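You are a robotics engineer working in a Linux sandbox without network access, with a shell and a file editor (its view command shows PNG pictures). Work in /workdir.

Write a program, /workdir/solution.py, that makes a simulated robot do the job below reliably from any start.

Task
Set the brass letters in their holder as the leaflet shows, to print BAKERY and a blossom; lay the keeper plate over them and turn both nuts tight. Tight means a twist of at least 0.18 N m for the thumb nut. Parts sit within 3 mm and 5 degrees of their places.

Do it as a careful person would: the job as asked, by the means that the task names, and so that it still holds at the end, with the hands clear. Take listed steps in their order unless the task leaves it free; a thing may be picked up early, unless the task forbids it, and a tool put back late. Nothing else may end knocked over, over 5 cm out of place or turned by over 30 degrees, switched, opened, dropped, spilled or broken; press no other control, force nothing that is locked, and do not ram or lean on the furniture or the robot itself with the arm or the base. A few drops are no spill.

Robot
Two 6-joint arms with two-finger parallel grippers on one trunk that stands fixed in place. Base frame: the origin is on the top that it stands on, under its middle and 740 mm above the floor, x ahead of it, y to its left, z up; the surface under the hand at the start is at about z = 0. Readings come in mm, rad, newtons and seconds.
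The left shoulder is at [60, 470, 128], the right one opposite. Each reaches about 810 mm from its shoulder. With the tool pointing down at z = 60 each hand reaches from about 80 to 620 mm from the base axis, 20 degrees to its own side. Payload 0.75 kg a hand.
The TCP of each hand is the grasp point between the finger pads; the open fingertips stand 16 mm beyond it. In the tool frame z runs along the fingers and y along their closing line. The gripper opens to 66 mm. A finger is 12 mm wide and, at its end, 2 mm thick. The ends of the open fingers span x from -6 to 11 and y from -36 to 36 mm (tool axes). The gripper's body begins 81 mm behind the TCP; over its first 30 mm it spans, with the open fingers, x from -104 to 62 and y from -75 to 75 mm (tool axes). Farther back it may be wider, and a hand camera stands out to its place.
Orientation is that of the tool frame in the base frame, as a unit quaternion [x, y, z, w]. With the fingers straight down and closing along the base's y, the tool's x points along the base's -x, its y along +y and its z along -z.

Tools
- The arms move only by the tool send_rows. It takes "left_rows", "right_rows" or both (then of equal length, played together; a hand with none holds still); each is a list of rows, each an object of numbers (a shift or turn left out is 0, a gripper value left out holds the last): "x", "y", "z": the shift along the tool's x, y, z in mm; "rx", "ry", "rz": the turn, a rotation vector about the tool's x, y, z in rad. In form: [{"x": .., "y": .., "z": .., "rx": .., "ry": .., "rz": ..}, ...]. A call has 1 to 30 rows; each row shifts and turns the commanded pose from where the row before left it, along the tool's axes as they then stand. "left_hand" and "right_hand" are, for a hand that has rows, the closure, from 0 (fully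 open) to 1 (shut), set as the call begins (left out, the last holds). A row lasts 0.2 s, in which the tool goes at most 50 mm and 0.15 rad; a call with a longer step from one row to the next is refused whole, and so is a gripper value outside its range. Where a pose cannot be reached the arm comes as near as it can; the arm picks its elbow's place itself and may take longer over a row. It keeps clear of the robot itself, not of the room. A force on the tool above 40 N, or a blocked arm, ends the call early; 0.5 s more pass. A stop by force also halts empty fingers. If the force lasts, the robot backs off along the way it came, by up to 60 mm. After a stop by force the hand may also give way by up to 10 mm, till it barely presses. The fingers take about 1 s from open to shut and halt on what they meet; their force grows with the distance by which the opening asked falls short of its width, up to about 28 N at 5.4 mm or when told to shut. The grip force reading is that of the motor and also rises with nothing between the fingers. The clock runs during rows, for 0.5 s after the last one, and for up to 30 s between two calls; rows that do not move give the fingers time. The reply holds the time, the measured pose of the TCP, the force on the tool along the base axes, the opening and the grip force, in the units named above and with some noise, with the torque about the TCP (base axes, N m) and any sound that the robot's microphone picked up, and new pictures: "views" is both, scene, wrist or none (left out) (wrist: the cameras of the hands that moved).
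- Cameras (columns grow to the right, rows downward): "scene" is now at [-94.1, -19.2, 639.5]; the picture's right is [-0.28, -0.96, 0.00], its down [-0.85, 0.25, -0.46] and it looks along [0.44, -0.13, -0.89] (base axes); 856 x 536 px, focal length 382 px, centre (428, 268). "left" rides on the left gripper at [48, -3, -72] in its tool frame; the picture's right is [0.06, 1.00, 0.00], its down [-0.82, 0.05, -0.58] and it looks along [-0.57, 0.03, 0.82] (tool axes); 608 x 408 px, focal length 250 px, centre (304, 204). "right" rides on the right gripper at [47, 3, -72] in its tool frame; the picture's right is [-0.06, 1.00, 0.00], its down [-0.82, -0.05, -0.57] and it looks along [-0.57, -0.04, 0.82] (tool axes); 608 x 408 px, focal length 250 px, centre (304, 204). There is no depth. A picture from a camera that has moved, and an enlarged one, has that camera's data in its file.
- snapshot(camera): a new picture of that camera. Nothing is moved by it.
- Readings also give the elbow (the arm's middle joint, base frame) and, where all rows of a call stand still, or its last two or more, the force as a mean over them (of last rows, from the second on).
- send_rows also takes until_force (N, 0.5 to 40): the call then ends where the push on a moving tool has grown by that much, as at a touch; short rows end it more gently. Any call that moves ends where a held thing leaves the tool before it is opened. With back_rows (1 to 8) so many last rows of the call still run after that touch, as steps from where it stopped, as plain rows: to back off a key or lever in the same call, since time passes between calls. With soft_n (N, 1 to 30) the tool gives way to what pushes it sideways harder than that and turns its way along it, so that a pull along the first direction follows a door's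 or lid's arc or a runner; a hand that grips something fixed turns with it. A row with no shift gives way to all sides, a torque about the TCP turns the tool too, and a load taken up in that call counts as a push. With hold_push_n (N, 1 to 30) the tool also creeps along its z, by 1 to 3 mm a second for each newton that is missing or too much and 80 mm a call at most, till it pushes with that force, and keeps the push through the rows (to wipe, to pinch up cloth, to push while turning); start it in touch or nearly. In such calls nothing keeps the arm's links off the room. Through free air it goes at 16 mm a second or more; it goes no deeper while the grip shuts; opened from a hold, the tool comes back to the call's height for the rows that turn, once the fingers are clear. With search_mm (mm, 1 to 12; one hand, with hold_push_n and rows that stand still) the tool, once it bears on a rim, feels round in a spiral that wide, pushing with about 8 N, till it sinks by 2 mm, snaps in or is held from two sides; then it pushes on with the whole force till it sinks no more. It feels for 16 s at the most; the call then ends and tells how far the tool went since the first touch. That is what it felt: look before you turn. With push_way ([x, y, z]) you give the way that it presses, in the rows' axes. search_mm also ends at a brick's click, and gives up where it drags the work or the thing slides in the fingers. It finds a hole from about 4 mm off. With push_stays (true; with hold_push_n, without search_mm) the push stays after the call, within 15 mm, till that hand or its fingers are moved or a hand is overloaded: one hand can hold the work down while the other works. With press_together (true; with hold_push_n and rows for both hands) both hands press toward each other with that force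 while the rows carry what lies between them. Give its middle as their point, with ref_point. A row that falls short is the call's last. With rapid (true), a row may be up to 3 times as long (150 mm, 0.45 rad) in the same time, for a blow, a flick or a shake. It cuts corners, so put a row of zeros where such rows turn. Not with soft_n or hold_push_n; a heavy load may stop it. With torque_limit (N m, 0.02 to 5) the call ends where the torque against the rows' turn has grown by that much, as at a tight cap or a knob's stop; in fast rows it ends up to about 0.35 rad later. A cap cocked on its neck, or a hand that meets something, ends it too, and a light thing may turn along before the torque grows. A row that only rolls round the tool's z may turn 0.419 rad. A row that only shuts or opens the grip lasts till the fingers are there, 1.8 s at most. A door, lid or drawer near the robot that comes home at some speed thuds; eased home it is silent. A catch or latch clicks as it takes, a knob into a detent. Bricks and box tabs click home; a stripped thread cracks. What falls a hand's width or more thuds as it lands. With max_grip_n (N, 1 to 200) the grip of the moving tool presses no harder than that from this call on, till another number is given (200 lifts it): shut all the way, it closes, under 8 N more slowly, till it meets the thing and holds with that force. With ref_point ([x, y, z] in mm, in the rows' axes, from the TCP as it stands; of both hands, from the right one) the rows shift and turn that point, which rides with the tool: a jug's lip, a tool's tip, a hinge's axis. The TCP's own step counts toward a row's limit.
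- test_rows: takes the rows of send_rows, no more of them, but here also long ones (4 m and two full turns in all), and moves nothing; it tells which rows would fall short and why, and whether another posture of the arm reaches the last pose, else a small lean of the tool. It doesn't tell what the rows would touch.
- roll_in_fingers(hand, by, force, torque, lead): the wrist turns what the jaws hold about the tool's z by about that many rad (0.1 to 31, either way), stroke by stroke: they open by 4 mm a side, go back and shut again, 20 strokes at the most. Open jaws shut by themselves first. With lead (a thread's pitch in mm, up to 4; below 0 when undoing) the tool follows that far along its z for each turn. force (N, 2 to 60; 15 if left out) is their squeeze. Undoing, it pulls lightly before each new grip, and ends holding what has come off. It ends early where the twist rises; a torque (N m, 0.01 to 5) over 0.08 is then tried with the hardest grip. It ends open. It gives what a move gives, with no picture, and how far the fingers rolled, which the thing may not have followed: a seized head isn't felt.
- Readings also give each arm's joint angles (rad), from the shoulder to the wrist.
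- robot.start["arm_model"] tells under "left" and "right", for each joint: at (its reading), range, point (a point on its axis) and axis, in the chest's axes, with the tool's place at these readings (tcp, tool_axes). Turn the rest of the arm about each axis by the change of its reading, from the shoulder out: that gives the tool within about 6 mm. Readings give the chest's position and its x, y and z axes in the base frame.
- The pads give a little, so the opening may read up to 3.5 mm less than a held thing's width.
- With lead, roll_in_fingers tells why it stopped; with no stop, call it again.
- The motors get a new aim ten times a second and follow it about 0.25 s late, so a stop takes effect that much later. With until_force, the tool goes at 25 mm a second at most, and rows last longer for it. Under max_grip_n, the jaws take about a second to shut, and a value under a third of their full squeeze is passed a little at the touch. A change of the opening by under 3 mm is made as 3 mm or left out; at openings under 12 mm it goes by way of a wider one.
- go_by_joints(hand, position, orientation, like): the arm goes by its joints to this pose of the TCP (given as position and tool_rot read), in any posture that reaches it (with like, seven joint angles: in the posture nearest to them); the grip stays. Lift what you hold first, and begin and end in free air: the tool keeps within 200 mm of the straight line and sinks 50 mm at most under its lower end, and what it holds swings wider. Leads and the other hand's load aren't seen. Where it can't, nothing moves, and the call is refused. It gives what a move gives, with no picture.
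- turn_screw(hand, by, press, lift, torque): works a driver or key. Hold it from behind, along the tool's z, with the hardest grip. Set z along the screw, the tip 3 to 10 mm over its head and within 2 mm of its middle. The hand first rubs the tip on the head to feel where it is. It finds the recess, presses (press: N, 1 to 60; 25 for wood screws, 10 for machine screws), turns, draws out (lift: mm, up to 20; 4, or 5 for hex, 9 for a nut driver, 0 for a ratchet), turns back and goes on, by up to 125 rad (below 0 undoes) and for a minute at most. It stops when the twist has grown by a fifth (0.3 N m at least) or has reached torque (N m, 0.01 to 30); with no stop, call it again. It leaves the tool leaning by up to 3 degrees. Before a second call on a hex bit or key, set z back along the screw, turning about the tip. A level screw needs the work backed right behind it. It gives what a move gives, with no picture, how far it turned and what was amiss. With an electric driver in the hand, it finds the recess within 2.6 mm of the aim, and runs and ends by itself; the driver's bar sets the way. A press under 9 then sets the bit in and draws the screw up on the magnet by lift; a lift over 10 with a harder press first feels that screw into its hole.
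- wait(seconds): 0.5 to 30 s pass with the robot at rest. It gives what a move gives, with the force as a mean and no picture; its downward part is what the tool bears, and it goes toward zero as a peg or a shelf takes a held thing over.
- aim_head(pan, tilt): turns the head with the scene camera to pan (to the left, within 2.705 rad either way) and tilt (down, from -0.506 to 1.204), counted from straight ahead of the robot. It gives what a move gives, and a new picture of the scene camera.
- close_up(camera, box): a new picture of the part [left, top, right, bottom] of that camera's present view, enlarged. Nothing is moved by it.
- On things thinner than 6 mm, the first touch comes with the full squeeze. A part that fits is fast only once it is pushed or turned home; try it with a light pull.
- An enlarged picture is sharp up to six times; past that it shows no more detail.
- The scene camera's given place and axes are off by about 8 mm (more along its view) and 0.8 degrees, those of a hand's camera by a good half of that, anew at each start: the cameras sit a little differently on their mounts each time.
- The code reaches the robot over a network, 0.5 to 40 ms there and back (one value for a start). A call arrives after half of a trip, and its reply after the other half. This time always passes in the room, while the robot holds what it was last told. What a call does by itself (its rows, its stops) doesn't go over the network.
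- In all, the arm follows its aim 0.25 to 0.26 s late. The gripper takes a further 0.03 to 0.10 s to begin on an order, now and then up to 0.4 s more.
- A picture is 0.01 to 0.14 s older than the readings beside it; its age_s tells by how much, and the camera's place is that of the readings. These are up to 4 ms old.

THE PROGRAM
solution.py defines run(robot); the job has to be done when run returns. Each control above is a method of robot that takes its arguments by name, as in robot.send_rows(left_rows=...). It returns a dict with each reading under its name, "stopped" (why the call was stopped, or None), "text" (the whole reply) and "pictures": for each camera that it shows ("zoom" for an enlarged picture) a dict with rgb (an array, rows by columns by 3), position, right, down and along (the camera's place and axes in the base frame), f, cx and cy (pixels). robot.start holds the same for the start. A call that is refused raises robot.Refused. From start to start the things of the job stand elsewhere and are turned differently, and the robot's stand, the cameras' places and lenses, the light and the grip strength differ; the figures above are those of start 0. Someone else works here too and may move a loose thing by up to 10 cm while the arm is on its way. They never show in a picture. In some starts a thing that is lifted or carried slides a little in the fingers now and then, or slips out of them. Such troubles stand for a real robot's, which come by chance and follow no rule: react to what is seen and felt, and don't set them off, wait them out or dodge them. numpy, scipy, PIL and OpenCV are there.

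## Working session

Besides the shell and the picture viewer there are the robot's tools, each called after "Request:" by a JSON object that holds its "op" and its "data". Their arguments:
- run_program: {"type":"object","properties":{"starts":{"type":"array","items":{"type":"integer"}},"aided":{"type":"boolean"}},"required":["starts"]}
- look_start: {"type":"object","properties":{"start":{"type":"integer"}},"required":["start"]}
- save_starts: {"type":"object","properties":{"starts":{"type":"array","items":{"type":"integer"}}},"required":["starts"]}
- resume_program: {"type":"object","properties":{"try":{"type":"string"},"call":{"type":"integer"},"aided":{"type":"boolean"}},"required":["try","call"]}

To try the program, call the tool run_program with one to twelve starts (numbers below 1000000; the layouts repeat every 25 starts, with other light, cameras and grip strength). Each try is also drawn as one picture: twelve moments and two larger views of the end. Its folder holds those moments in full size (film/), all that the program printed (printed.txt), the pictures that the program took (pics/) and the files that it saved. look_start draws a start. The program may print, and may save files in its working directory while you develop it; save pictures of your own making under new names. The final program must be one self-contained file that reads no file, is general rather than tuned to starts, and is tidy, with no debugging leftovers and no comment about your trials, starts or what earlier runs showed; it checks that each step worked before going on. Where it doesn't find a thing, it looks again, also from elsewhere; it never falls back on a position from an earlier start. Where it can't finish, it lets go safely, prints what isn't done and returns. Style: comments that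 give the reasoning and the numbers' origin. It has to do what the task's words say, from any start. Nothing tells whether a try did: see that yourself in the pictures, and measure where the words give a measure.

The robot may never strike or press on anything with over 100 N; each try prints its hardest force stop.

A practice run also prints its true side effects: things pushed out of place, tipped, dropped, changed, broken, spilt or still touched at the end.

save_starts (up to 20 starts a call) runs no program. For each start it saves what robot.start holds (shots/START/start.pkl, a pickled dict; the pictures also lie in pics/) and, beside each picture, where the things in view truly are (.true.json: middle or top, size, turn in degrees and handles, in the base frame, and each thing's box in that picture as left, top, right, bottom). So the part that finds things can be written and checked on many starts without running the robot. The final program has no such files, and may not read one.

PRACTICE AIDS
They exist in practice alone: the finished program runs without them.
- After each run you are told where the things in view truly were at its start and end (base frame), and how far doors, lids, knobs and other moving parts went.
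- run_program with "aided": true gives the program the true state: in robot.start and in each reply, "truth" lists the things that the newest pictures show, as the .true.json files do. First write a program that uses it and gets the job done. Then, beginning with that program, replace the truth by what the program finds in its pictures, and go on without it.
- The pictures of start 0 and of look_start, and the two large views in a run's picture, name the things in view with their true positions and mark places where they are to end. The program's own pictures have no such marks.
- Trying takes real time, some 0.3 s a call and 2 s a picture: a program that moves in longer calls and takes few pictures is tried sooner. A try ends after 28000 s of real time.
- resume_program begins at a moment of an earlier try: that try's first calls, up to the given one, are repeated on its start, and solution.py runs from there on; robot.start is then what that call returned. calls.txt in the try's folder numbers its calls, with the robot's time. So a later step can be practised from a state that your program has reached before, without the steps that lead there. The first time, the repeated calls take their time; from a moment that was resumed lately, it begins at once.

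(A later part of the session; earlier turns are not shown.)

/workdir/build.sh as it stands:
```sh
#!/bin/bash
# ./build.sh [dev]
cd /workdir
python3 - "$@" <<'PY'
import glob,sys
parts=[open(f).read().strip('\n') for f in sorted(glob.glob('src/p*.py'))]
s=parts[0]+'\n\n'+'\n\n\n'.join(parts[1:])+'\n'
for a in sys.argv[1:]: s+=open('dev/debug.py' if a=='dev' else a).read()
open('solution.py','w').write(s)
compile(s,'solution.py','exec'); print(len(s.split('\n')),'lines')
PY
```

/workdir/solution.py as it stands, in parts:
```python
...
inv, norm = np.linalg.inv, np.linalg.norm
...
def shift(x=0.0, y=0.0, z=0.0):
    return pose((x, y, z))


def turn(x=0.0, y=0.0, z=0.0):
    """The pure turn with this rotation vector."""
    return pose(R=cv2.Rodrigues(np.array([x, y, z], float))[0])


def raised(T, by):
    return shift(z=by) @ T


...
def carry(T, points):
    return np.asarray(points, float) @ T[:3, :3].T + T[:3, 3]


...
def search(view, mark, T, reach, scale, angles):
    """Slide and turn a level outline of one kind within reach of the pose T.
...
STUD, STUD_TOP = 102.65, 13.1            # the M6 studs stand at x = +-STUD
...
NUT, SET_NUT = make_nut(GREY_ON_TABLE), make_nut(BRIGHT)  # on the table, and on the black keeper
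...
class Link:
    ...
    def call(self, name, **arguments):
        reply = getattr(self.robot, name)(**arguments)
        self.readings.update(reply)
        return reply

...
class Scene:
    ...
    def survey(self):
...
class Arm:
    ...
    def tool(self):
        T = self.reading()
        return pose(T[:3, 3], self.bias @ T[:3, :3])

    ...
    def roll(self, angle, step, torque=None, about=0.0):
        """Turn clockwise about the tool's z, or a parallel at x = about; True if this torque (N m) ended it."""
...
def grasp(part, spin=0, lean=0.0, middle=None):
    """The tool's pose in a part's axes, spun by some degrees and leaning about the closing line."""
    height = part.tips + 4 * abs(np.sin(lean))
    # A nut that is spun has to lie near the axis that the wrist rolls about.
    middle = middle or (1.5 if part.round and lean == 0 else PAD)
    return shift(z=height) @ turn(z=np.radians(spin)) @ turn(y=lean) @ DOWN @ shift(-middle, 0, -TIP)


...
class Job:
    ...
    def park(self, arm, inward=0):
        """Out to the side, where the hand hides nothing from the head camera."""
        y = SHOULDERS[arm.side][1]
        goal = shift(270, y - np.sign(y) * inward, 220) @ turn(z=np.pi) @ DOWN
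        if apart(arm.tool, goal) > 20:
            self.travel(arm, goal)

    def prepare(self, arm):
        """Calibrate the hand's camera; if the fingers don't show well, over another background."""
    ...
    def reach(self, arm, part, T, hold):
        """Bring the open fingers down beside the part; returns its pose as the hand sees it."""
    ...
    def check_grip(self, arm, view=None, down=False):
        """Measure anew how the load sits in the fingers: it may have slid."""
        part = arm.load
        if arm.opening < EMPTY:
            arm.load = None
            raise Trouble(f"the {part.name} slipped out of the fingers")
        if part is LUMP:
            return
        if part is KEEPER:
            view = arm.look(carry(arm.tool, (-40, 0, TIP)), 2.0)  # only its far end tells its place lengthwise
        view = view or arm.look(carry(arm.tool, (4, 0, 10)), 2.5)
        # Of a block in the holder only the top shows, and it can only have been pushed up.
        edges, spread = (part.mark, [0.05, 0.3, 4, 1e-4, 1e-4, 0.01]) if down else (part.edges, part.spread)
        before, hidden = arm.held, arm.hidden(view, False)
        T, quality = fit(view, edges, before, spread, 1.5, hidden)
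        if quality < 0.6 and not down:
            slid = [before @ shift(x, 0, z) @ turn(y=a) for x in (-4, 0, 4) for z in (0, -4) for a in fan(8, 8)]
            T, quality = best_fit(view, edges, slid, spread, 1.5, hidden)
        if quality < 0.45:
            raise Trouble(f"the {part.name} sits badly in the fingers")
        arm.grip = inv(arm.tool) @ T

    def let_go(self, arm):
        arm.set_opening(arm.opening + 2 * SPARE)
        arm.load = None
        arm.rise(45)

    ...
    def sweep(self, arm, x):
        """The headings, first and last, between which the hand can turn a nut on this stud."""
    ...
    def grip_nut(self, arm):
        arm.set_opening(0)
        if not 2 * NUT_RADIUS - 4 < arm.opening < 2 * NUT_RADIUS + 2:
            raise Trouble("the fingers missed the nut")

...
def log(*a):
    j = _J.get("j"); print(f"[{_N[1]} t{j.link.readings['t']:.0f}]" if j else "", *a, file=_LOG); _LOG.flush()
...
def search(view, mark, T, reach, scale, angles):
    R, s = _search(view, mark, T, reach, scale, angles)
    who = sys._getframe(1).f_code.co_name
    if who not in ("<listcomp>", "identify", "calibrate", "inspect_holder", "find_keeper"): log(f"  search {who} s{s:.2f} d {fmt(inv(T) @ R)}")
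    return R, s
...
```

```bash
cd /workdir && grep "\] S " runs/085_start168/log.txt | cut -d']' -f2- | cut -c4-170
```

```text
open yaw -54.0 wr -155.4 Mz 4 Ft [ 1.4 -0.  -1.9] w 40.5 f 0.1 tcp [160.7 -11.6  47.2] aim-tcp [ -8.6 -12.9   2.8] nut [159.  -8.  32.]
grip yaw -54.0 wr -155.4 Mz 1 Ft [ 0.   0.7 -4.8] w 24.5 f 21.0 tcp [160.3 -11.5  46.6] aim-tcp [ -8.5 -12.5   2.2] nut [159.  -8.  32.]
redo yaw -54.0 wr -153.0 Mz 19 Ft [-1.6  2.1 -2.9] w 24.5 f 21.1 tcp [160.  -11.6  46.6] aim-tcp [ -8.7 -12.2   2.2] nut [159.  -8.  32.]
redo yaw -54.0 wr -150.3 Mz 26 Ft [-4.6  3.1 -2.5] w 24.5 f 20.8 tcp [159.6 -11.8  46.7] aim-tcp [ -8.8 -11.8   2.3] nut [159.  -8.  32.]
redo yaw -54.0 wr -147.3 Mz 36 Ft [-4.7  2.9 -3.6] w 24.6 f 20.7 tcp [159.4 -11.6  46.7] aim-tcp [ -9.4 -11.3   2.3] nut [159.  -8.  32.]
redo yaw -54.0 wr -144.4 Mz 26 Ft [-3.7  3.8 -2.9] w 24.8 f 20.7 tcp [159.2 -11.4  46.7] aim-tcp [-10.  -10.7   2.3] nut [159.  -8.  32.]
redo yaw -54.0 wr -141.3 Mz 21 Ft [ 0.9  0.3 -5.9] w 25.0 f 21.0 tcp [158.9 -11.3  46.5] aim-tcp [-10.4 -10.1   2.1] nut [159.  -8.  32.]
redo yaw -54.0 wr -138.5 Mz 20 Ft [ 0.2  0.4 -6.1] w 25.0 f 20.9 tcp [158.5 -11.2  46.5] aim-tcp [-10.6  -9.5   2.1] nut [159.  -8.  32.]
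redo yaw -54.0 wr -135.9 Mz 17 Ft [-0.   1.1 -6.1] w 25.0 f 20.8 tcp [158.5 -10.9  46.4] aim-tcp [-11.2  -9.    2. ] nut [159.  -8.  32.]
redo yaw -54.0 wr -132.8 Mz 18 Ft [ 0.3 -0.1 -4.5] w 25.0 f 21.4 tcp [158.2 -10.6  46.4] aim-tcp [-11.6  -8.2   2. ] nut [159.  -8.  32.]
redo yaw -54.0 wr -130.0 Mz 13 Ft [-1.2  1.6 -2.1] w 24.8 f 21.0 tcp [158.1 -10.3  46.3] aim-tcp [-12.1  -7.5   1.9] nut [159.  -8.  32.]
redo yaw -54.0 wr -127.1 Mz 15 Ft [-2.4  3.4 -2.4] w 24.6 f 20.5 tcp [157.5 -10.4  46.2] aim-tcp [-11.9  -6.9   1.8] nut [159.  -8.  32.]
redo yaw -54.0 wr -124.2 Mz 12 Ft [ 0.4 -0.2 -4.9] w 24.5 f 20.2 tcp [157.5 -10.   46.1] aim-tcp [-12.4  -6.1   1.7] nut [159.  -8.  32.]
redo yaw -54.0 wr -121.3 Mz 26 Ft [-1.6  3.5 -2.6] w 24.3 f 20.9 tcp [157.1  -9.9  46. ] aim-tcp [-12.3  -5.5   1.7] nut [159.  -8.  32.]
redo yaw -54.0 wr -118.8 Mz 30 Ft [-0.3  1.7 -4. ] w 24.4 f 21.0 tcp [156.6  -9.6  46.3] aim-tcp [-12.2  -4.7   2. ] nut [159.  -8.  32.]
redo yaw -54.0 wr -116.0 Mz 33 Ft [-0.5  1.  -5.4] w 24.5 f 20.7 tcp [156.1  -9.4  46.3] aim-tcp [-12.  -4.   2.] nut [159.  -8.  32.]
redo yaw -55.0 wr -113.3 Mz 33 Ft [-0.1  1.5 -3.6] w 24.8 f 21.2 tcp [155.3  -9.3  45.8] aim-tcp [-11.4  -3.4   1.5] nut [160.  -8.  32.]
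redo yaw -55.0 wr -110.4 Mz 27 Ft [-0.7  2.2 -3.1] w 24.8 f 21.0 tcp [155.   -9.   46.2] aim-tcp [-11.3  -2.6   1.9] nut [160.  -8.  32.]
redo yaw -55.0 wr -107.0 Mz 26 Ft [-0.2  2.1 -4.4] w 24.9 f 21.3 tcp [154.3  -8.9  45.8] aim-tcp [-10.8  -2.1   1.5] nut [160.  -8.  32.]
redo yaw -55.0 wr -104.1 Mz 11 Ft [-2.8  2.8 -3.9] w 24.5 f 21.2 tcp [153.4  -8.2  46.1] aim-tcp [-10.   -0.9   1.8] nut [160.  -8.  32.]
redo yaw -55.0 wr -101.5 Mz 13 Ft [-0.4 -1.8 -5.2] w 24.3 f 21.0 tcp [152.9  -7.7  46.1] aim-tcp [-9.6 -0.2  1.8] nut [160.  -8.  32.]
redo yaw -55.0 wr -98.8 Mz 21 Ft [-0.9  0.1 -3. ] w 24.1 f 21.2 tcp [152.4  -7.2  46. ] aim-tcp [-9.1  0.5  1.7] nut [160.  -8.  32.]
redo yaw -55.0 wr -95.7 Mz 22 Ft [-0.2  1.9 -0.5] w 24.1 f 21.0 tcp [151.8  -6.6  46. ] aim-tcp [-8.4  1.4  1.7] nut [160.  -8.  32.]
redo yaw -55.0 wr -92.7 Mz 23 Ft [-1.  -0.1 -1.6] w 24.1 f 21.2 tcp [151.3  -6.1  46. ] aim-tcp [-7.8  2.   1.7] nut [160.  -8.  32.]
redo yaw -55.0 wr -89.8 Mz -2 Ft [-1.1  0.1 -0.3] w 23.6 f 21.3 tcp [150.8  -5.1  45.9] aim-tcp [-7.   3.1  1.6] nut [160.  -8.  32.]
redo yaw -55.0 wr -86.5 Mz 6 Ft [-1.4  3.4 -1.3] w 23.0 f 20.6 tcp [150.2  -4.2  45.8] aim-tcp [-6.1  4.1  1.5] nut [160.  -8.  32.]
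redo yaw -55.0 wr -83.8 Mz 6 Ft [-2.3 -1.8 -3. ] w 22.6 f 20.6 tcp [149.9  -3.7  46.1] aim-tcp [-5.5  4.5  1.8] nut [160.  -8.  32.]
redo yaw -55.0 wr -81.2 Mz 7 Ft [-1.3  1.5 -0.3] w 22.0 f 21.1 tcp [149.8  -2.8  45.8] aim-tcp [-4.9  5.4  1.5] nut [160.  -8.  32.]
redo yaw -55.0 wr -78.3 Mz 15 Ft [-3.4 -1.7 -0.1] w 21.7 f 21.2 tcp [149.3  -2.   46. ] aim-tcp [-3.9  6.   1.7] nut [160.  -8.  32.]
redo yaw -55.0 wr -75.4 Mz 18 Ft [-3.6 -4.   0.9] w 21.3 f 20.7 tcp [149.   -1.3  45.8] aim-tcp [-3.   6.5  1.5] nut [160.  -8.  32.]
redo yaw -55.0 wr -72.6 Mz 20 Ft [-5.1 -3.8  0.1] w 19.7 f 18.9 tcp [148.4  -0.1  45.9] aim-tcp [-1.6  7.3  1.5] nut [160.  -8.  32.]
redo yaw -55.0 wr -72.1 Mz -2 Ft [-0.8 -1.5 -0.5] w 0.0 f 14.4 tcp [143.6   1.6  46.8] aim-tcp [3.5 6.5 2.4] nut [161.  -8.  32.]
redo yaw -55.0 wr -70.0 Mz 9 Ft [-0.8  0.6  0.3] w 0.0 f 14.8 tcp [143.6   1.7  46.7] aim-tcp [3.8 6.2 2.3] nut [161.  -8.  32.]
redo yaw -55.0 wr -67.2 Mz 9 Ft [ 1.4 -0.2 -0.2] w 0.0 f 14.4 tcp [143.6   1.7  46.8] aim-tcp [4.1 5.8 2.4] nut [161.  -8.  32.]
redo yaw -55.0 wr -64.1 Mz 9 Ft [1.6 2.6 1.2] w 0.0 f 14.1 tcp [143.4   1.6  46.8] aim-tcp [4.5 5.2 2.4] nut [161.  -8.  32.]
redo yaw -55.0 wr -61.5 Mz 5 Ft [1.6 3.7 0.7] w 0.0 f 14.8 tcp [143.2   1.2  46.9] aim-tcp [4.7 4.3 2.5] nut [161.  -8.  32.]
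redo yaw -55.0 wr -58.4 Mz 10 Ft [ 1.7  2.2 -0.2] w 0.0 f 14.8 tcp [143.2   0.9  47. ] aim-tcp [4.7 3.6 2.6] nut [161.  -8.  32.]
redo yaw -55.0 wr -55.9 Mz 12 Ft [2.2 3.9 1.1] w 0.0 f 14.1 tcp [143.2   0.5  47.1] aim-tcp [4.6 2.9 2.7] nut [161.  -8.  32.]
redo yaw -55.0 wr -53.1 Mz 9 Ft [ 1.6  1.9 -0.1] w 0.0 f 14.5 tcp [143.1   1.2  47.2] aim-tcp [5.3 2.9 2.8] nut [161.  -8.  32.]
redo yaw -55.0 wr -50.0 Mz 13 Ft [ 4.3  5.6 -0.5] w 0.0 f 14.6 tcp [143.3   1.6  48.4] aim-tcp [5.7 2.8 4. ] nut [161.  -8.  32.]
redo yaw -55.0 wr -47.1 Mz 8 Ft [ 0.1 -0.9  0.2] w 0.0 f 14.7 tcp [143.4   3.4  48.3] aim-tcp [7.2 3.5 3.8] nut [161.  -8.  32.]
redo yaw -55.0 wr -44.2 Mz 4 Ft [2.2 2.  0.1] w 0.0 f 14.2 tcp [144.4   2.1  48.3] aim-tcp [5.7 3.  3.9] nut [161.  -8.  32.]
redo yaw -55.0 wr -41.2 Mz 9 Ft [ 1.6  1.7 -0.8] w 0.0 f 14.8 tcp [144.3   2.4  48.3] aim-tcp [6.1 2.5 3.9] nut [161.  -8.  32.]
redo yaw -55.0 wr -38.5 Mz 8 Ft [-0.2 -0.3 -0.9] w 0.0 f 14.4 tcp [144.4   3.8  48.5] aim-tcp [7.4 2.8 4. ] nut [161.  -8.  32.]
redo yaw -55.0 wr -35.7 Mz 6 Ft [ 2.7  1.8 -0.4] w 0.0 f 13.8 tcp [144.3   2.6  48.3] aim-tcp [6.5 1.6 3.8] nut [161.  -8.  32.]
redo yaw -55.0 wr -33.1 Mz 6 Ft [ 2.5  3.4 -0.2] w 0.0 f 14.1 tcp [144.4   2.7  48.3] aim-tcp [6.7 1.2 3.8] nut [161.  -8.  32.]
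redo yaw -55.0 wr -30.3 Mz 10 Ft [ 2.4  2.7 -0.6] w 0.0 f 14.3 tcp [144.5   3.4  48.2] aim-tcp [7.3 1.  3.7] nut [161.  -8.  32.]
redo yaw -55.0 wr -27.1 Mz 8 Ft [2.7 1.1 0.7] w 0.0 f 14.4 tcp [144.7   2.3  48.4] aim-tcp [6.3 0.2 3.9] nut [161.  -8.  32.]
redo yaw -55.0 wr -24.3 Mz 12 Ft [1.8 1.9 0.7] w 0.0 f 14.3 tcp [144.7   2.6  48.4] aim-tcp [ 6.6 -0.2  3.9] nut [161.  -8.  32.]
redo yaw -55.0 wr -21.5 Mz 10 Ft [3.8 1.2 0. ] w 0.0 f 14.2 tcp [144.8   2.7  48.4] aim-tcp [ 6.7 -0.6  3.9] nut [161.  -8.  32.]
redo yaw -55.0 wr -18.7 Mz 5 Ft [ 2.4  1.5 -1. ] w 0.0 f 14.0 tcp [144.9   2.8  48.4] aim-tcp [ 6.7 -1.   3.9] nut [161.  -8.  32.]
redo yaw -55.0 wr -16.0 Mz 11 Ft [3.5 1.2 0.3] w 0.0 f 14.8 tcp [144.7   2.9  48.3] aim-tcp [ 6.8 -1.8  3.8] nut [161.  -8.  32.]
redo yaw -55.0 wr -13.3 Mz 8 Ft [ 2.9  1.4 -1.1] w 0.0 f 14.7 tcp [144.8   3.   48.4] aim-tcp [ 6.8 -2.2  3.9] nut [161.  -8.  32.]
redo yaw -55.0 wr -10.2 Mz 9 Ft [ 2.6  0.7 -0.6] w 0.0 f 14.6 tcp [144.9   3.5  48.5] aim-tcp [ 7.2 -2.6  3.9] nut [161.  -8.  32.]
redo yaw -55.0 wr -7.4 Mz 5 Ft [ 6.   1.3 -0.6] w 0.0 f 14.5 tcp [144.8   2.6  48.4] aim-tcp [ 6.2 -3.3  3.9] nut [161.  -8.  32.]
redo yaw -55.0 wr -4.6 Mz 7 Ft [4.3 1.  0.1] w 0.0 f 14.0 tcp [144.8   2.7  48.4] aim-tcp [ 6.1 -3.8  3.9] nut [161.  -8.  32.]
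redo yaw -55.0 wr -2.0 Mz 9 Ft [ 3.8 -0.  -0.2] w 0.0 f 14.7 tcp [144.9   3.1  48.4] aim-tcp [ 6.3 -4.3  3.8] nut [161.  -8.  32.]
redo yaw -55.0 wr 0.8 Mz 8 Ft [ 3.5 -0.3  0.6] w 0.0 f 14.3 tcp [145.5   3.1  48.5] aim-tcp [ 6.2 -4.2  3.9] nut [161.  -8.  32.]
redo yaw -55.0 wr 3.9 Mz 10 Ft [ 0.1 -0.  -0.4] w 0.0 f 14.7 tcp [145.5   3.5  48.5] aim-tcp [ 6.4 -4.8  3.9] nut [161.  -8.  32.]
redo yaw -55.0 wr 6.6 Mz 10 Ft [3.9 0.5 0.5] w 0.0 f 14.5 tcp [145.6   3.6  48.5] aim-tcp [ 6.3 -5.3  3.9] nut [161.  -8.  32.]
redo yaw -55.0 wr 9.0 Mz 8 Ft [ 5.4 -0.7 -0.7] w 0.0 f 14.7 tcp [146.    3.1  48.5] aim-tcp [ 5.7 -5.2  3.9] nut [161.  -8.  32.]
redo yaw -55.0 wr 12.6 Mz 4 Ft [ 3.5  0.1 -0.1] w 0.0 f 14.8 tcp [147.    3.4  48.6] aim-tcp [ 6. -5.  4.] nut [161.  -8.  32.]
redo yaw -55.0 wr 14.9 Mz 10 Ft [ 3.   0.1 -1.4] w 0.0 f 14.6 tcp [147.2   3.9  48.6] aim-tcp [ 6.4 -5.4  4. ] nut [161.  -8.  32.]
redo yaw -55.0 wr 18.0 Mz 8 Ft [ 3.9 -1.7 -0.5] w 0.0 f 14.4 tcp [147.1   3.7  48.6] aim-tcp [ 5.9 -6.   4. ] nut [161.  -8.  32.]
redo yaw -55.0 wr 20.6 Mz 9 Ft [-0.2  0.2 -1.9] w 0.0 f 14.7 tcp [147.    4.8  48.6] aim-tcp [ 6.5 -7.1  3.9] nut [161.  -8.  32.]
redo yaw -55.0 wr 23.4 Mz 6 Ft [ 0.9  0.3 -0.3] w 0.0 f 14.7 tcp [146.8   4.   48.5] aim-tcp [ 5.4 -7.4  3.8] nut [161.  -8.  32.]
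redo yaw -55.0 wr 26.4 Mz 10 Ft [ 3.8 -1.6  0.4] w 0.0 f 14.4 tcp [147.6   3.   48.4] aim-tcp [ 4.6 -6.6  3.8] nut [161.  -8.  32.]
redo yaw -55.0 wr 28.8 Mz 9 Ft [-2.5  1.2 -0.8] w 0.0 f 14.3 tcp [148.2   4.1  48.3] aim-tcp [ 5.6 -7.2  3.6] nut [161.  -8.  32.]
redo yaw -55.0 wr 31.9 Mz 10 Ft [-2.   1.4 -0.9] w 0.0 f 14.5 tcp [148.1   4.2  48.2] aim-tcp [ 5.2 -7.9  3.5] nut [161.  -8.  32.]
redo yaw -55.0 wr 34.7 Mz 10 Ft [-1.6  0.7 -1.2] w 0.0 f 13.8 tcp [149.1   3.7  48.2] aim-tcp [ 5.2 -7.3  3.5] nut [161.  -8.  32.]
redo yaw -55.0 wr 37.5 Mz 6 Ft [-0.2 -0.5  0.1] w 0.0 f 14.4 tcp [149.    3.6  48.1] aim-tcp [ 4.7 -7.7  3.4] nut [161.  -8.  32.]
redo yaw -55.0 wr 40.6 Mz 9 Ft [-0.2 -0.4  1.2] w 0.0 f 14.1 tcp [148.3   2.6  48.1] aim-tcp [ 3.  -7.9  3.5] nut [161.  -8.  32.]
```

```bash
cd /workdir && grep -v "\] S " runs/085_start168/log.txt | tail -32 | cut -c1-260; grep -E "settle|reply" runs/084_start168/log.txt | tail -12 | cut -c1-220
```

```text
[11 t1966]   search <genexpr> s0.93 d [0.5 0.5 0. ] r[-0. -0. -0.]
[11 t1966]   search <genexpr> s0.94 d [0. 0. 0.] r[-0. -0. -0.]
[11 t1966]   search <genexpr> s0.93 d [-0.5 -1.   0. ] r[-0. -0. -0.]
[11 t1966]   search <genexpr> s0.94 d [-1.5 -2.   0. ] r[-0. -0. -0.]
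[11 t1966]   search <genexpr> s0.66 d [-2. -2.  0.] r[-0. -0. -0.]
[11 t1966]   search <genexpr> s0.17 d [-2. -2.  0.] r[-0. -0. -0.]
[11 t1966]   search <genexpr> s0.93 d [0.  0.5 0. ] r[-0. -0. -0.]
[11 t1966]   search <genexpr> s0.93 d [ 0.  -0.5  0. ] r[-0. -0. -0.]
[11 t1966]   search <genexpr> s0.92 d [ 0.  -1.5  0. ] r[-0. -0. -0.]
[11 t1966]   search <genexpr> s0.93 d [ 0. -2.  0.] r[-0. -0. -0.]
[11 t1966]   search <genexpr> s0.61 d [ 0. -2.  0.] r[-0. -0. -0.]
[11 t1966]   search <genexpr> s0.27 d [ 0. -2.  0.] r[-0. -0. -0.]
[20 t1966] SURVEY holder [ 159.3 -110.8   21. ] h-90.0 tilt[0. 0.] keeper [ 159.9 -110.6   21. ] h-90.0 tilt[-0.  0.] cov True nuts [array([102.7,  -0. ,   5.7]), array([-102.7,   -0. ,    5.4])] leaflet [ 402.5 -130.     0. ] h-93.0 tilt[0. 0.]
[20 t1966]    seated B:0.41,-0.1,0.3 A:0.01,-0.1,0.1 K:-0.02,0.5,-0.0 E:0.04,-0.2,0.2 R:-0.05,-0.1,0.2 Y:0.02,-0.1,-0.2 bl:0.05,-0.0,-0.0
[20 t1966]    loose F:80,-381,-85 ?:-99,-372,-0 ?:-79,-338,-0 ?:313,-178,-0 ?:351,-174,-0 ?:317,-102,-0 ?:293,-44,-0 ?:331,-38,-0 P:70,80,-86
[22 t1988]  move right [156.9 -11.7  82.9] err [14.2 -0.5  2.3] r[-0.3 -1.1 -1. ] F[ 0.  -1.1  1.1]
[23 t1989]  opening 40.0 -> 40.5 f0.1
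[24 t1991]  settle right [156.9 -11.7  77.9] err [14.9  0.3  2.6] r[-0.4 -1.  -1.6] lead [-14.9  -0.3  -2.6] F[ 0.4 -0.4  1.6]
[25 t1991]   fit1 sight q0.84 d [ 0.2 -0.2  0.3] r[-0.8 -0.3 -0. ]
[25 t1991]   level [164.3  -8.1  26.7] h54.9 tilt[-0. -0.] bias [0.4 1.9 0. ]
[26 t1994]  settle right [161.8 -11.6  58.2] err [ 0.3 -0.3 -0.4] r[ 0.2 -0.2 -0. ] lead [-15.2   0.   -2.2] F[-0.3  1.3  2.3]
[27 t1994]   fit2 sight q0.88 d [0.2 0.9 0.5] r[-0.7 -0.1 -0. ]
[27 t1994]   level [163.3  -7.3  27.2] h54.9 tilt[-0. -0.] bias [0.7 2.5 0. ]
[28 t1996]  settle right [160.9 -10.8  58.7] err [0.5 0.6 0.3] r[ 0.1 -0.   0.1] lead [-15.6  -0.7  -2.7] F[1.3 0.2 3. ]
[29 t1996]   fit3 sight q0.83 d [ 0.2 -0.1  0.4] r[-0.3 -0.2  0. ]
[29 t1996]   level [163.3  -7.2  27.6] h54.9 tilt[ 0. -0.] bias [0.7 2.9 0. ]
[30 t1997]  move right [160.8 -10.7  47.1] err [-0.1 -0.9  0.1] r[0.  0.  0.5] F[0.8 1.2 1.9]
[32 t1999]  opening 0.0 -> 24.5 f21.0
[62 t2032]   reply send_rows {'ref_point': [4.3, 0.0, 0.0]} | right joints allow a turn about the tool's z of: [4.189, -1.745] stopped in row 1 (right hand): the held thing left the tool; the commanded pose is now the measured one
[103 t2079]  opening 14.0 -> 13.3 f0.0
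[104 t2081]  move right [145.8   5.7  93.3] err [-15.3   0.4 -11.7] r[-0.3  0.6  5. ] F[ 0.  -0.5 -3.8]
[106 t2088]  move right [ 270. -470.  220.] err [14.2 15.4 -9.3] r[2.1 1.1 5.9] F[-3.1  0.4 -3.5]
[23 t1985]  settle right [ 160.7 -209.4   78.1] err [10.9  0.1  4.6] r[-0.  -1.1 -1.6] lead [-10.9  -0.1  -4.6] F[0.7 0.2 3.1]
[25 t1987]  settle right [ 167.1 -211.9   58.5] err [ 0.3  0.7 -0.1] r[-0.1  0.1 -0.2] lead [-11.2  -0.8  -4.5] F[0.2 0.4 2. ]
[127 t2109]  settle right [160.1  -3.9  77.9] err [ 2.2 -1.6 -2.7] r[-0.3  0.1  0.4] lead [-13.5   0.8  -1.8] F[0.1 0.3 2.9]
[129 t2112]  settle right [164.6  -2.8  59.1] err [-0.1  0.5  0.4] r[-0.  -0.3 -0.2] lead [-13.4   0.3  -2.2] F[0.7 0.8 1.9]
```

```bash
cd /workdir && cat > /tmp/tw3.py <<'E'
_RAW = False
def run(robot):
    j = _J["j"] = Job(robot); arm = j.right
    j.prepare(j.left); j.prepare(arm); j.scene.survey()
    def yaw(snap=False):
        if snap: j.link.call("snapshot", camera="right")
        t = [x for x in j.link.readings.get("truth") or [] if "nut" in x["name"]]
        t.sort(key=lambda n: abs(n["centre"][1] - arm.tool[1, 3]))
        return t[0]["yaw"]
    x = XX
    first, last = j.sweep(arm, x)
    P = shift(*j.scene.nuts[x][:3, 3])
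    def at(h, middle, dz):
        nonlocal P
        T = j.reach(arm, SET_NUT, P @ turn(z=h), raised(grasp(SET_NUT, middle=middle), dz))
        P = shift(*T[:3, 3])
        return T
    def rel(a): return (a - Y0 + 180) % 360 - 180
    def stroke(angle, middle, n):
        out = []
        for k in range(n):
            arm.roll(angle / n, 0.02, None, middle)
            r = j.link.readings
            out.append(f"{rel(yaw()):.0f}:{r['right_torque'][2]*100:.0f}")
            if arm.opening < 23.5: break
        return " ".join(out)
    for h, middle, dz in TRIALS:
        try:
            for k in range(6):
                if rel(yaw(True)) > -12: break
                at((first + last) / 2 - 0.3 * k, 2.5, 0); j.grip_nut(arm)
                for _ in range(12):
                    arm.roll(-0.1, 0.02, None, 2.5)
                    if rel(yaw()) > -12 or arm.opening < 23.5: break
                j.let_go(arm)
            T = at(first + (last - first) * h, middle, dz)
            y0 = rel(yaw(True)); j.grip_nut(arm)
            g0 = carry(inv(arm.tool), T[:3, 3])
            s = stroke(1.6, middle, 16)
            g1 = carry(inv(arm.tool), T[:3, 3])
            log("S", f"h{h} m{middle} dz{dz}: {y0:.0f} -> {rel(yaw()):.0f} | {g0} -> {g1} w{arm.opening} | {s}")
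            j.let_go(arm)
        except Trouble as t:
            log("S trouble", t); j.let_go(arm)
    j.park(arm)
E
cat > /tmp/cfg.py <<'E'

XX, Y0 = -STUD, -17
TRIALS = [(0.5, 4.3, 0), (0.5, 2, 0), (0.5, 0.01, 0), (0.5, 6, 0), (0, 4.3, 0), (0, 2, 0), (0, 0.01, 0), (0.25, 4.3, 0), (0.25, 2, 0), (0.7, 4.3, 0), (0.7, 2, 0), (0.5, -2, 0)]
E
./build.sh dev /tmp/cfg.py /tmp/tw3.py; sed -i 's/log("S", f"h{h}/log("S", f"h{h}/' solution.py
```

```text
1751 lines
```

Request:
{"op": "resume_program", "data": {"try": "082_start168", "call": 1066, "aided": true}}

```text
start 168: the program crashed; ended at 1997 s after 31 calls; force stops 0; side effects: type nut0 is still touched; picture: runs/086_start168/film.png
truly, at the start (base frame, mm): letter b block middle [230.0, -37.0, 12.0], turned 87.0 degrees; letter a block middle [36.0, -94.0, 12.0], turned -90.0 degrees; letter k block middle [54.0, 273.0, 12.0], turned 37.0 degrees; letter e block middle [82.0, 192.0, 12.0], turned 113.0 degrees; letter r block middle [226.0, -336.0, 12.0], turned -66.0 degrees; letter y block middle [31.0, 190.0, 12.0], turned -143.0 degrees; blossom block middle [28.0, -279.0, 12.0], turned 54.0 degrees; keeper plate middle [323.0, -108.0, 17.0], turned -82.0 degrees; thumb nut middle [217.0, 200.0, 5.0], turned -121.0 degrees; thumb nut middle [84.0, -279.0, 5.0], turned 116.0 degrees; leaflet middle [496.0, -131.0, 133.0], turned -93.0 degrees; keeper rest middle [323.0, -108.0, 7.0], turned -82.0 degrees; type holder middle [160.0, -110.0, 20.0], turned -90.0 degrees; letter p block middle [70.0, 80.0, 12.0], turned -86.0 degrees; letter f block middle [80.0, -380.0, 12.0], turned -85.0 degrees
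truly, at the end (base frame, mm): letter b block middle [159.0, -171.0, 26.0], turned -90.0 degrees; letter a block middle [159.0, -152.0, 26.0], turned -90.0 degrees; letter k block middle [159.0, -131.0, 26.0], turned -90.0 degrees; letter e block middle [159.0, -112.0, 26.0], turned -90.0 degrees; letter r block middle [159.0, -93.0, 26.0], turned -90.0 degrees; letter y block middle [159.0, -73.0, 26.0], turned -90.0 degrees; blossom block middle [159.0, -54.0, 26.0], turned 90.0 degrees; keeper plate middle [160.0, -110.0, 24.0], turned -90.0 degrees; thumb nut middle [159.0, -8.0, 32.0], turned -54.0 degrees; thumb nut middle [159.0, -213.0, 32.0], turned 94.0 degrees; type holder middle [159.0, -111.0, 20.0], turned -90.0 degrees; letter p block middle [70.0, 80.0, 12.0], turned -86.0 degrees; keeper rest middle [322.0, -109.0, 7.0], turned -82.0 degrees; cake slice blank right side middle [217.0, 643.0, 1.0], turned to -0.0 degrees (shut 90.0, open 0.0); cake slice blank right ear middle [109.0, 610.0, 1.0], turned to -0.0 degrees (shut 107.0, open 0.0); cake slice blank middle [207.0, 700.0, 1.0], turned -90.0 degrees
truly, parts that move: cake slice blank right side turns from 90 (shut) to 0 (open) degrees: -0 at the start, -0 to -0 on the way, -0 at the end; cake slice blank right ear turns from 107 (shut) to 0 (open) degrees: -0 at the start, -0 to -0 on the way, -0 at the end
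Traceback (most recent call last):
  File "solution.py", line 1744, in run
    s = stroke(1.6, middle, 16)
  File "solution.py", line 1727, in stroke
    arm.roll(angle / n, 0.02, None, middle)
    ~~~~~~~~^^^^^^^^^^^^^^^^^^^^^^^^^^^^^^^
  File "solution.py", line 1663, in g
    if after: after(self, r, *a, **k)
              ~~~~~^^^^^^^^^^^^^^^^^^
  File "solution.py", line 1680, in <lambda>
    _wrap(Arm, "roll", lambda s, r, a, st, t=None, about=0: log(f"NUT tw{t:.2f}{'+' if r else '-'}" if about else f"  roll {a:.2f} {r} {s.tool[:3,3]} M{np.array(s.link.readings[s.side+'_torque'])*100}"))
                                                                        ^^^^^^^
TypeError: unsupported format string passed to NoneType.__format__
```

```bash
cd /workdir && grep "\] S " runs/086_start168/log.txt | cut -d']' -f2- | cut -c4-270
```

```text
(no output)
```

```bash
cd /workdir && sed -i "s/NUT tw{t:.2f}/NUT tw{t or 0:.2f}/" dev/debug.py && ./build.sh dev /tmp/cfg.py /tmp/tw3.py
```

```text
1751 lines
```

Request:
{"op": "resume_program", "data": {"try": "082_start168", "call": 1066, "aided": true}}

```text
start 168: the program ran to its end; ended at 3039 s after 697 calls; force stops 0; side effects: none; picture: runs/087_start168/film.png
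truly, at the start (base frame, mm): letter b block middle [230.0, -37.0, 12.0], turned 87.0 degrees; letter a block middle [36.0, -94.0, 12.0], turned -90.0 degrees; letter k block middle [54.0, 273.0, 12.0], turned 37.0 degrees; letter e block middle [82.0, 192.0, 12.0], turned 113.0 degrees; letter r block middle [226.0, -336.0, 12.0], turned -66.0 degrees; letter y block middle [31.0, 190.0, 12.0], turned -143.0 degrees; blossom block middle [28.0, -279.0, 12.0], turned 54.0 degrees; keeper plate middle [323.0, -108.0, 17.0], turned -82.0 degrees; thumb nut middle [217.0, 200.0, 5.0], turned -121.0 degrees; thumb nut middle [84.0, -279.0, 5.0], turned 116.0 degrees; leaflet middle [496.0, -131.0, 133.0], turned -93.0 degrees; keeper rest middle [323.0, -108.0, 7.0], turned -82.0 degrees; type holder middle [160.0, -110.0, 20.0], turned -90.0 degrees; letter p block middle [70.0, 80.0, 12.0], turned -86.0 degrees; letter f block middle [80.0, -380.0, 12.0], turned -85.0 degrees
truly, at the end (base frame, mm): letter b block middle [159.0, -171.0, 26.0], turned -90.0 degrees; letter a block middle [159.0, -152.0, 26.0], turned -90.0 degrees; letter k block middle [159.0, -131.0, 26.0], turned -90.0 degrees; letter e block middle [159.0, -112.0, 26.0], turned -90.0 degrees; letter r block middle [159.0, -93.0, 26.0], turned -90.0 degrees; letter y block middle [159.0, -73.0, 26.0], turned -90.0 degrees; blossom block middle [159.0, -54.0, 26.0], turned 90.0 degrees; keeper plate middle [160.0, -110.0, 24.0], turned -90.0 degrees; thumb nut middle [159.0, -8.0, 32.0], turned -41.0 degrees; thumb nut middle [159.0, -213.0, 32.0], turned 94.0 degrees; cake slice blank right side middle [217.0, 643.0, 1.0], turned to -0.0 degrees (shut 90.0, open 0.0); letter f block middle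 [80.0, -380.0, 12.0], turned -85.0 degrees; cake slice blank right ear middle [109.0, 610.0, 1.0], turned to -0.0 degrees (shut 107.0, open 0.0); cake slice blank middle [207.0, 700.0, 1.0], turned -90.0 degrees; silver foil reel middle [540.0, -520.0, 30.0], turned 90.0 degrees; gold foil reel middle [560.0, -440.0, 50.0], turned 90.0 degrees
truly, parts that move: cake slice blank right side turns from 90 (shut) to 0 (open) degrees: -0 at the start, -0 to -0 on the way, -0 at the end; cake slice blank right ear turns from 107 (shut) to 0 (open) degrees: -0 at the start, -0 to -0 on the way, -0 at the end
```

```bash
cd /workdir && grep "\] S " runs/087_start168/log.txt | cut -d']' -f2- | cut -c4-270
```

```text
h0.5 m4.3 dz0: -37 -> -38 | [ 5.4  0.  19.6] -> [ 0.7 -0.7 15.7] w24.5 | -37:32 -37:27 -37:12 -37:11 -37:24 -37:33 -37:24 -37:17 -37:18 -37:22 -37:35 -38:30 -38:23 -38:22 -38:16 -38:25
h0.5 m2 dz0: -9 -> -32 | [ 2.   0.1 19.1] -> [-6.4 -1.  17.9] w22.9 | -14:18 -18:19 -22:27 -27:34 -27:30 -28:18 -28:20 -28:9 -28:27 -28:30 -29:30 -29:15 -29:17 -29:24 -29:34 -32:14
h0.5 m0.01 dz0: -8 -> -28 | [-0.1 -0.  17.8] -> [-6.1 -0.9 17.1] w23.4 | -13:19 -19:20 -23:25 -26:29 -27:33 -27:9 -28:19 -28:27 -28:29
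h0.5 m6 dz0: -9 -> -30 | [ 4.1 -0.5 17.5] -> [ 2.1 -0.4 14.8] w24.9 | -13:24 -19:25 -23:29 -27:32 -28:31 -28:28 -28:14 -28:15 -28:31 -29:32 -29:24 -29:18 -29:11 -29:21 -30:38 -30:29
h0 m4.3 dz0: -9 -> -30 | [ 4.2 -0.  18.7] -> [12.  -1.  17.4] w22.9 | -11:17 -16:19 -20:24 -24:28 -28:33 -28:25 -28:13 -28:20 -28:16 -28:30 -29:33 -29:28 -29:15 -29:23 -30:26 -30:14
h0 m2 dz0: -8 -> -29 | [ 1.8  0.3 19.4] -> [ 7.3 -0.5 18.3] w24.5 | -11:17 -15:23 -20:19 -23:22 -27:32 -27:26 -28:26 -28:19 -28:10 -28:34 -28:31 -29:30 -29:22 -29:8 -29:24 -29:37
h0 m0.01 dz0: -8 -> -32 | [ 0.3 -0.2 19. ] -> [-6.4 -0.6 18.4] w23.1 | -11:14 -15:22 -20:20 -23:28 -28:36 -30:32 -30:31 -30:20 -30:25 -31:28 -32:12
h0.25 m4.3 dz0: -8 -> -30 | [ 4.7 -0.4 17.8] -> [ 1.6 -0.5 16.7] w24.9 | -12:21 -18:24 -20:24 -20:16 -20:24 -24:27 -27:35 -29:31 -29:22 -29:19 -29:9 -29:23 -29:34 -30:29 -30:24 -30:15
h0.25 m2 dz0: -10 -> -30 | [ 2.5 -0.  19.7] -> [-3.  -1.2 18.2] w24.2 | -14:17 -20:24 -21:21 -21:15 -22:16 -23:27 -27:32 -28:30 -28:21 -28:16 -28:7 -28:23 -29:37 -29:39 -30:20 -30:28
h0.7 m4.3 dz0: -6 -> -31 | [ 3.6  0.2 19.5] -> [ 4.6 -0.4 15.9] w25.0 | -11:18 -17:21 -22:28 -27:35 -27:28 -27:20 -27:15 -27:25 -28:33 -30:27 -30:22 -30:19 -30:14 -30:27 -30:31 -31:26
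h0.7 m2 dz0: -8 -> -30 | [ 0.9  0.1 17.1] -> [-6.9 -0.1 16.5] w23.3 | -13:17 -19:21 -24:28 -29:38 -29:30 -29:22 -29:17 -29:18 -29:23 -30:32 -30:17 -30:29 -30:35 -30:40
h0.5 m-2 dz0: -10 -> -24 | [-1.9 -0.2 19.6] -> [-4.4 -0.5 18.8] w23.4 | -14:17 -18:22 -21:27 -23:24 -24:29 -24:19
```

```bash
cd /workdir; python - <<'E'
import glob,re,numpy as np
def vec(s): return np.array([float(x) for x in s.split()])
for f in sorted(glob.glob('runs/*/log.txt')):
    L=open(f).read().split('\n')
    src=open(f.replace('log.txt','solution.py')).read()
    inj='AIMED' in src or 'INJ' in src.upper().split('DEV-ONLY')[-1]
    for i,l in enumerate(L):
        if 'TROUBLE' in l and ('left the tool' in l or 'slipped out' in l):
            pick=[x for x in L[:i] if 'PICK' in x][-1]
            pos=None;land=None
            for x in L[i+1:i+400]:
                m=re.search(r' move (\w+) \[([^\]]*)\]',x)
                if m and pos is None: pos=vec(m.group(2))
                m=re.search(r'PICK \w+ (.*?) \[([^\]]*)\]',x)
                if m: land=(m.group(1),vec(m.group(2))); break
            if pos is None: continue
            hold=re.search(r'hold .* r\[([^\]]*)\]',pick).group(1)
            print(f[5:-8], 'inj' if inj else '', re.search(r'PICK (\w+ \w+)',pick).group(1), re.search(r'row \d+|slipped',l).group(0), 'at',(pos-(0,0,45)).round(), 'hold',hold, '->', land and (land[0], (land[1]-pos)[:2].round(), round(np.linalg.norm((land[1]-pos)[:2]))))
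E
```

```text
018_start0  right keeper row 7 at [ 160. -101.   48.] hold -0.  0.  0. -> ('keeper', array([ -4., -11.]), 12)
022_start15  right nut row 4 at [ -23. -336.   72.] hold -0.  0.  0. -> ('nut', array([-19.,   2.]), 19)
029_start2  right nut row 17 at [ 120. -199.   85.] hold -0.  0.  0. -> None
029_start3  right Y row 5 at [154.  44.  78.] hold -0.  0.  0. -> None
029_start4  right nut row 8 at [115.  38.  69.] hold -0.  0.  0. -> None
029_start7  right nut row 1 at [ 270. -470.  175.] hold -0.  0.  0. -> None
030_start3  right keeper row 1 at [ 165. -109.   43.] hold -0.  0.  0. -> ('nut', array([ 80., -98.]), 127)
031_start6  left E row 16 at [151. 129.  86.] hold  -0.   0. -90. -> ('R', array([-125., -449.]), 466)
032_start6  right K row 7 at [ 270. -470.  175.] hold -0. 43.  0. -> ('K', array([-48., 669.]), 671)
032_start6  left K row 4 at [270. 470. 175.] hold -0.  28.6  0.  -> ('K', array([ -62., -268.]), 275)
034_start15  right A row 4 at [ 236. -246.   73.] hold -0.  0.  0. -> ('A', array([3., 1.]), 3)
034_start15  right K row 4 at [173.  52.  63.] hold -0.  0.  0. -> ('K', array([ 5., -3.]), 6)
035_start67  right K row 1 at [135.  67.  60.] hold -0.  0.  0. -> ('K', array([-1.,  2.]), 3)
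039_start56  left nut row 7 at [249. -35.  33.] hold -0.  0.  0. -> ('nut', array([-11.,   2.]), 11)
039_start65  right R row 13 at [ 196. -208.   88.] hold -0.  0.  0. -> ('R', array([44., 12.]), 46)
039_start72  right A row 4 at [330. -49.  65.] hold -0.  0.  0. -> ('A', array([ 1., -5.]), 5)
052_start101  right A row 1 at [  -2. -256.   79.] hold -0.  0.  0. -> ('A', array([ 40., -42.]), 58)
052_start105  right K row 4 at [ 262. -284.   73.] hold -0.  0.  0. -> ('K', array([ 0., -4.]), 4)
052_start106  right R row 4 at [ 230. -111.   68.] hold -0.  0.  0. -> ('R', array([5., 1.]), 5)
052_start108  right K row 1 at [ 302. -344.   62.] hold -0. -0. 90. -> ('K', array([-3., -1.]), 4)
052_start110  right R row 4 at [ 192. -304.   76.] hold -0.  0.  0. -> ('R', array([-37.,  28.]), 46)
052_start110  right nut row 5 at [136. -86.  83.] hold  -0.  -14.3  -0.  -> ('nut', array([-32.,  -4.]), 32)
065_start137  left B row 3 at [341.   0.  57.] hold  -0.   0. -90. -> ('B', array([-2., -7.]), 7)
065_start137  left K row 1 at [219. 146.  76.] hold  -0.   0. -90. -> ('K', array([-22.,  81.]), 84)
065_start137  right R row 4 at [ 354. -159.   68.] hold -0.  0.  0. -> ('R', array([-3., -4.]), 5)
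065_start137  left Y row 4 at [ 73. 325.  73.] hold -16.9 -40.7 -42.8 -> ('fallen part', array([-20.,  23.]), 30)
065_start137  right nut row 9 at [160. -37.  80.] hold -0.  0.  0. -> ('nut', array([20., 16.]), 25)
067_start137  left nut row 1 at [232.  31.  63.] hold -0.  0.  0. -> ('nut', array([ 2., 15.]), 15)
067_start138  right B row 4 at [112.  63.  67.] hold -0.  0.  0. -> ('B', array([-7., -9.]), 11)
067_start187  right R row 4 at [ 354. -159.   68.] hold -0.  0.  0. -> ('R', array([ 15., -34.]), 37)
077_start1029  left Y row 6 at [276.  69.  85.] hold -0.  0.  0. -> ('Y', array([-35.,  11.]), 37)
083_start168  left E row 4 at [ 86. 202.  72.] hold -0. -0. 90. -> ('E', array([-2., 12.]), 12)
083_start172  right nut row 1 at [312.  -5.  58.] hold -0.  0.  0. -> ('fallen part', array([17.,  1.]), 17)
083_start172  left fallen row 4 at [317.   3.  47.] hold -0.  0.  0. -> ('fallen part', array([-14.,  -7.]), 15)
```

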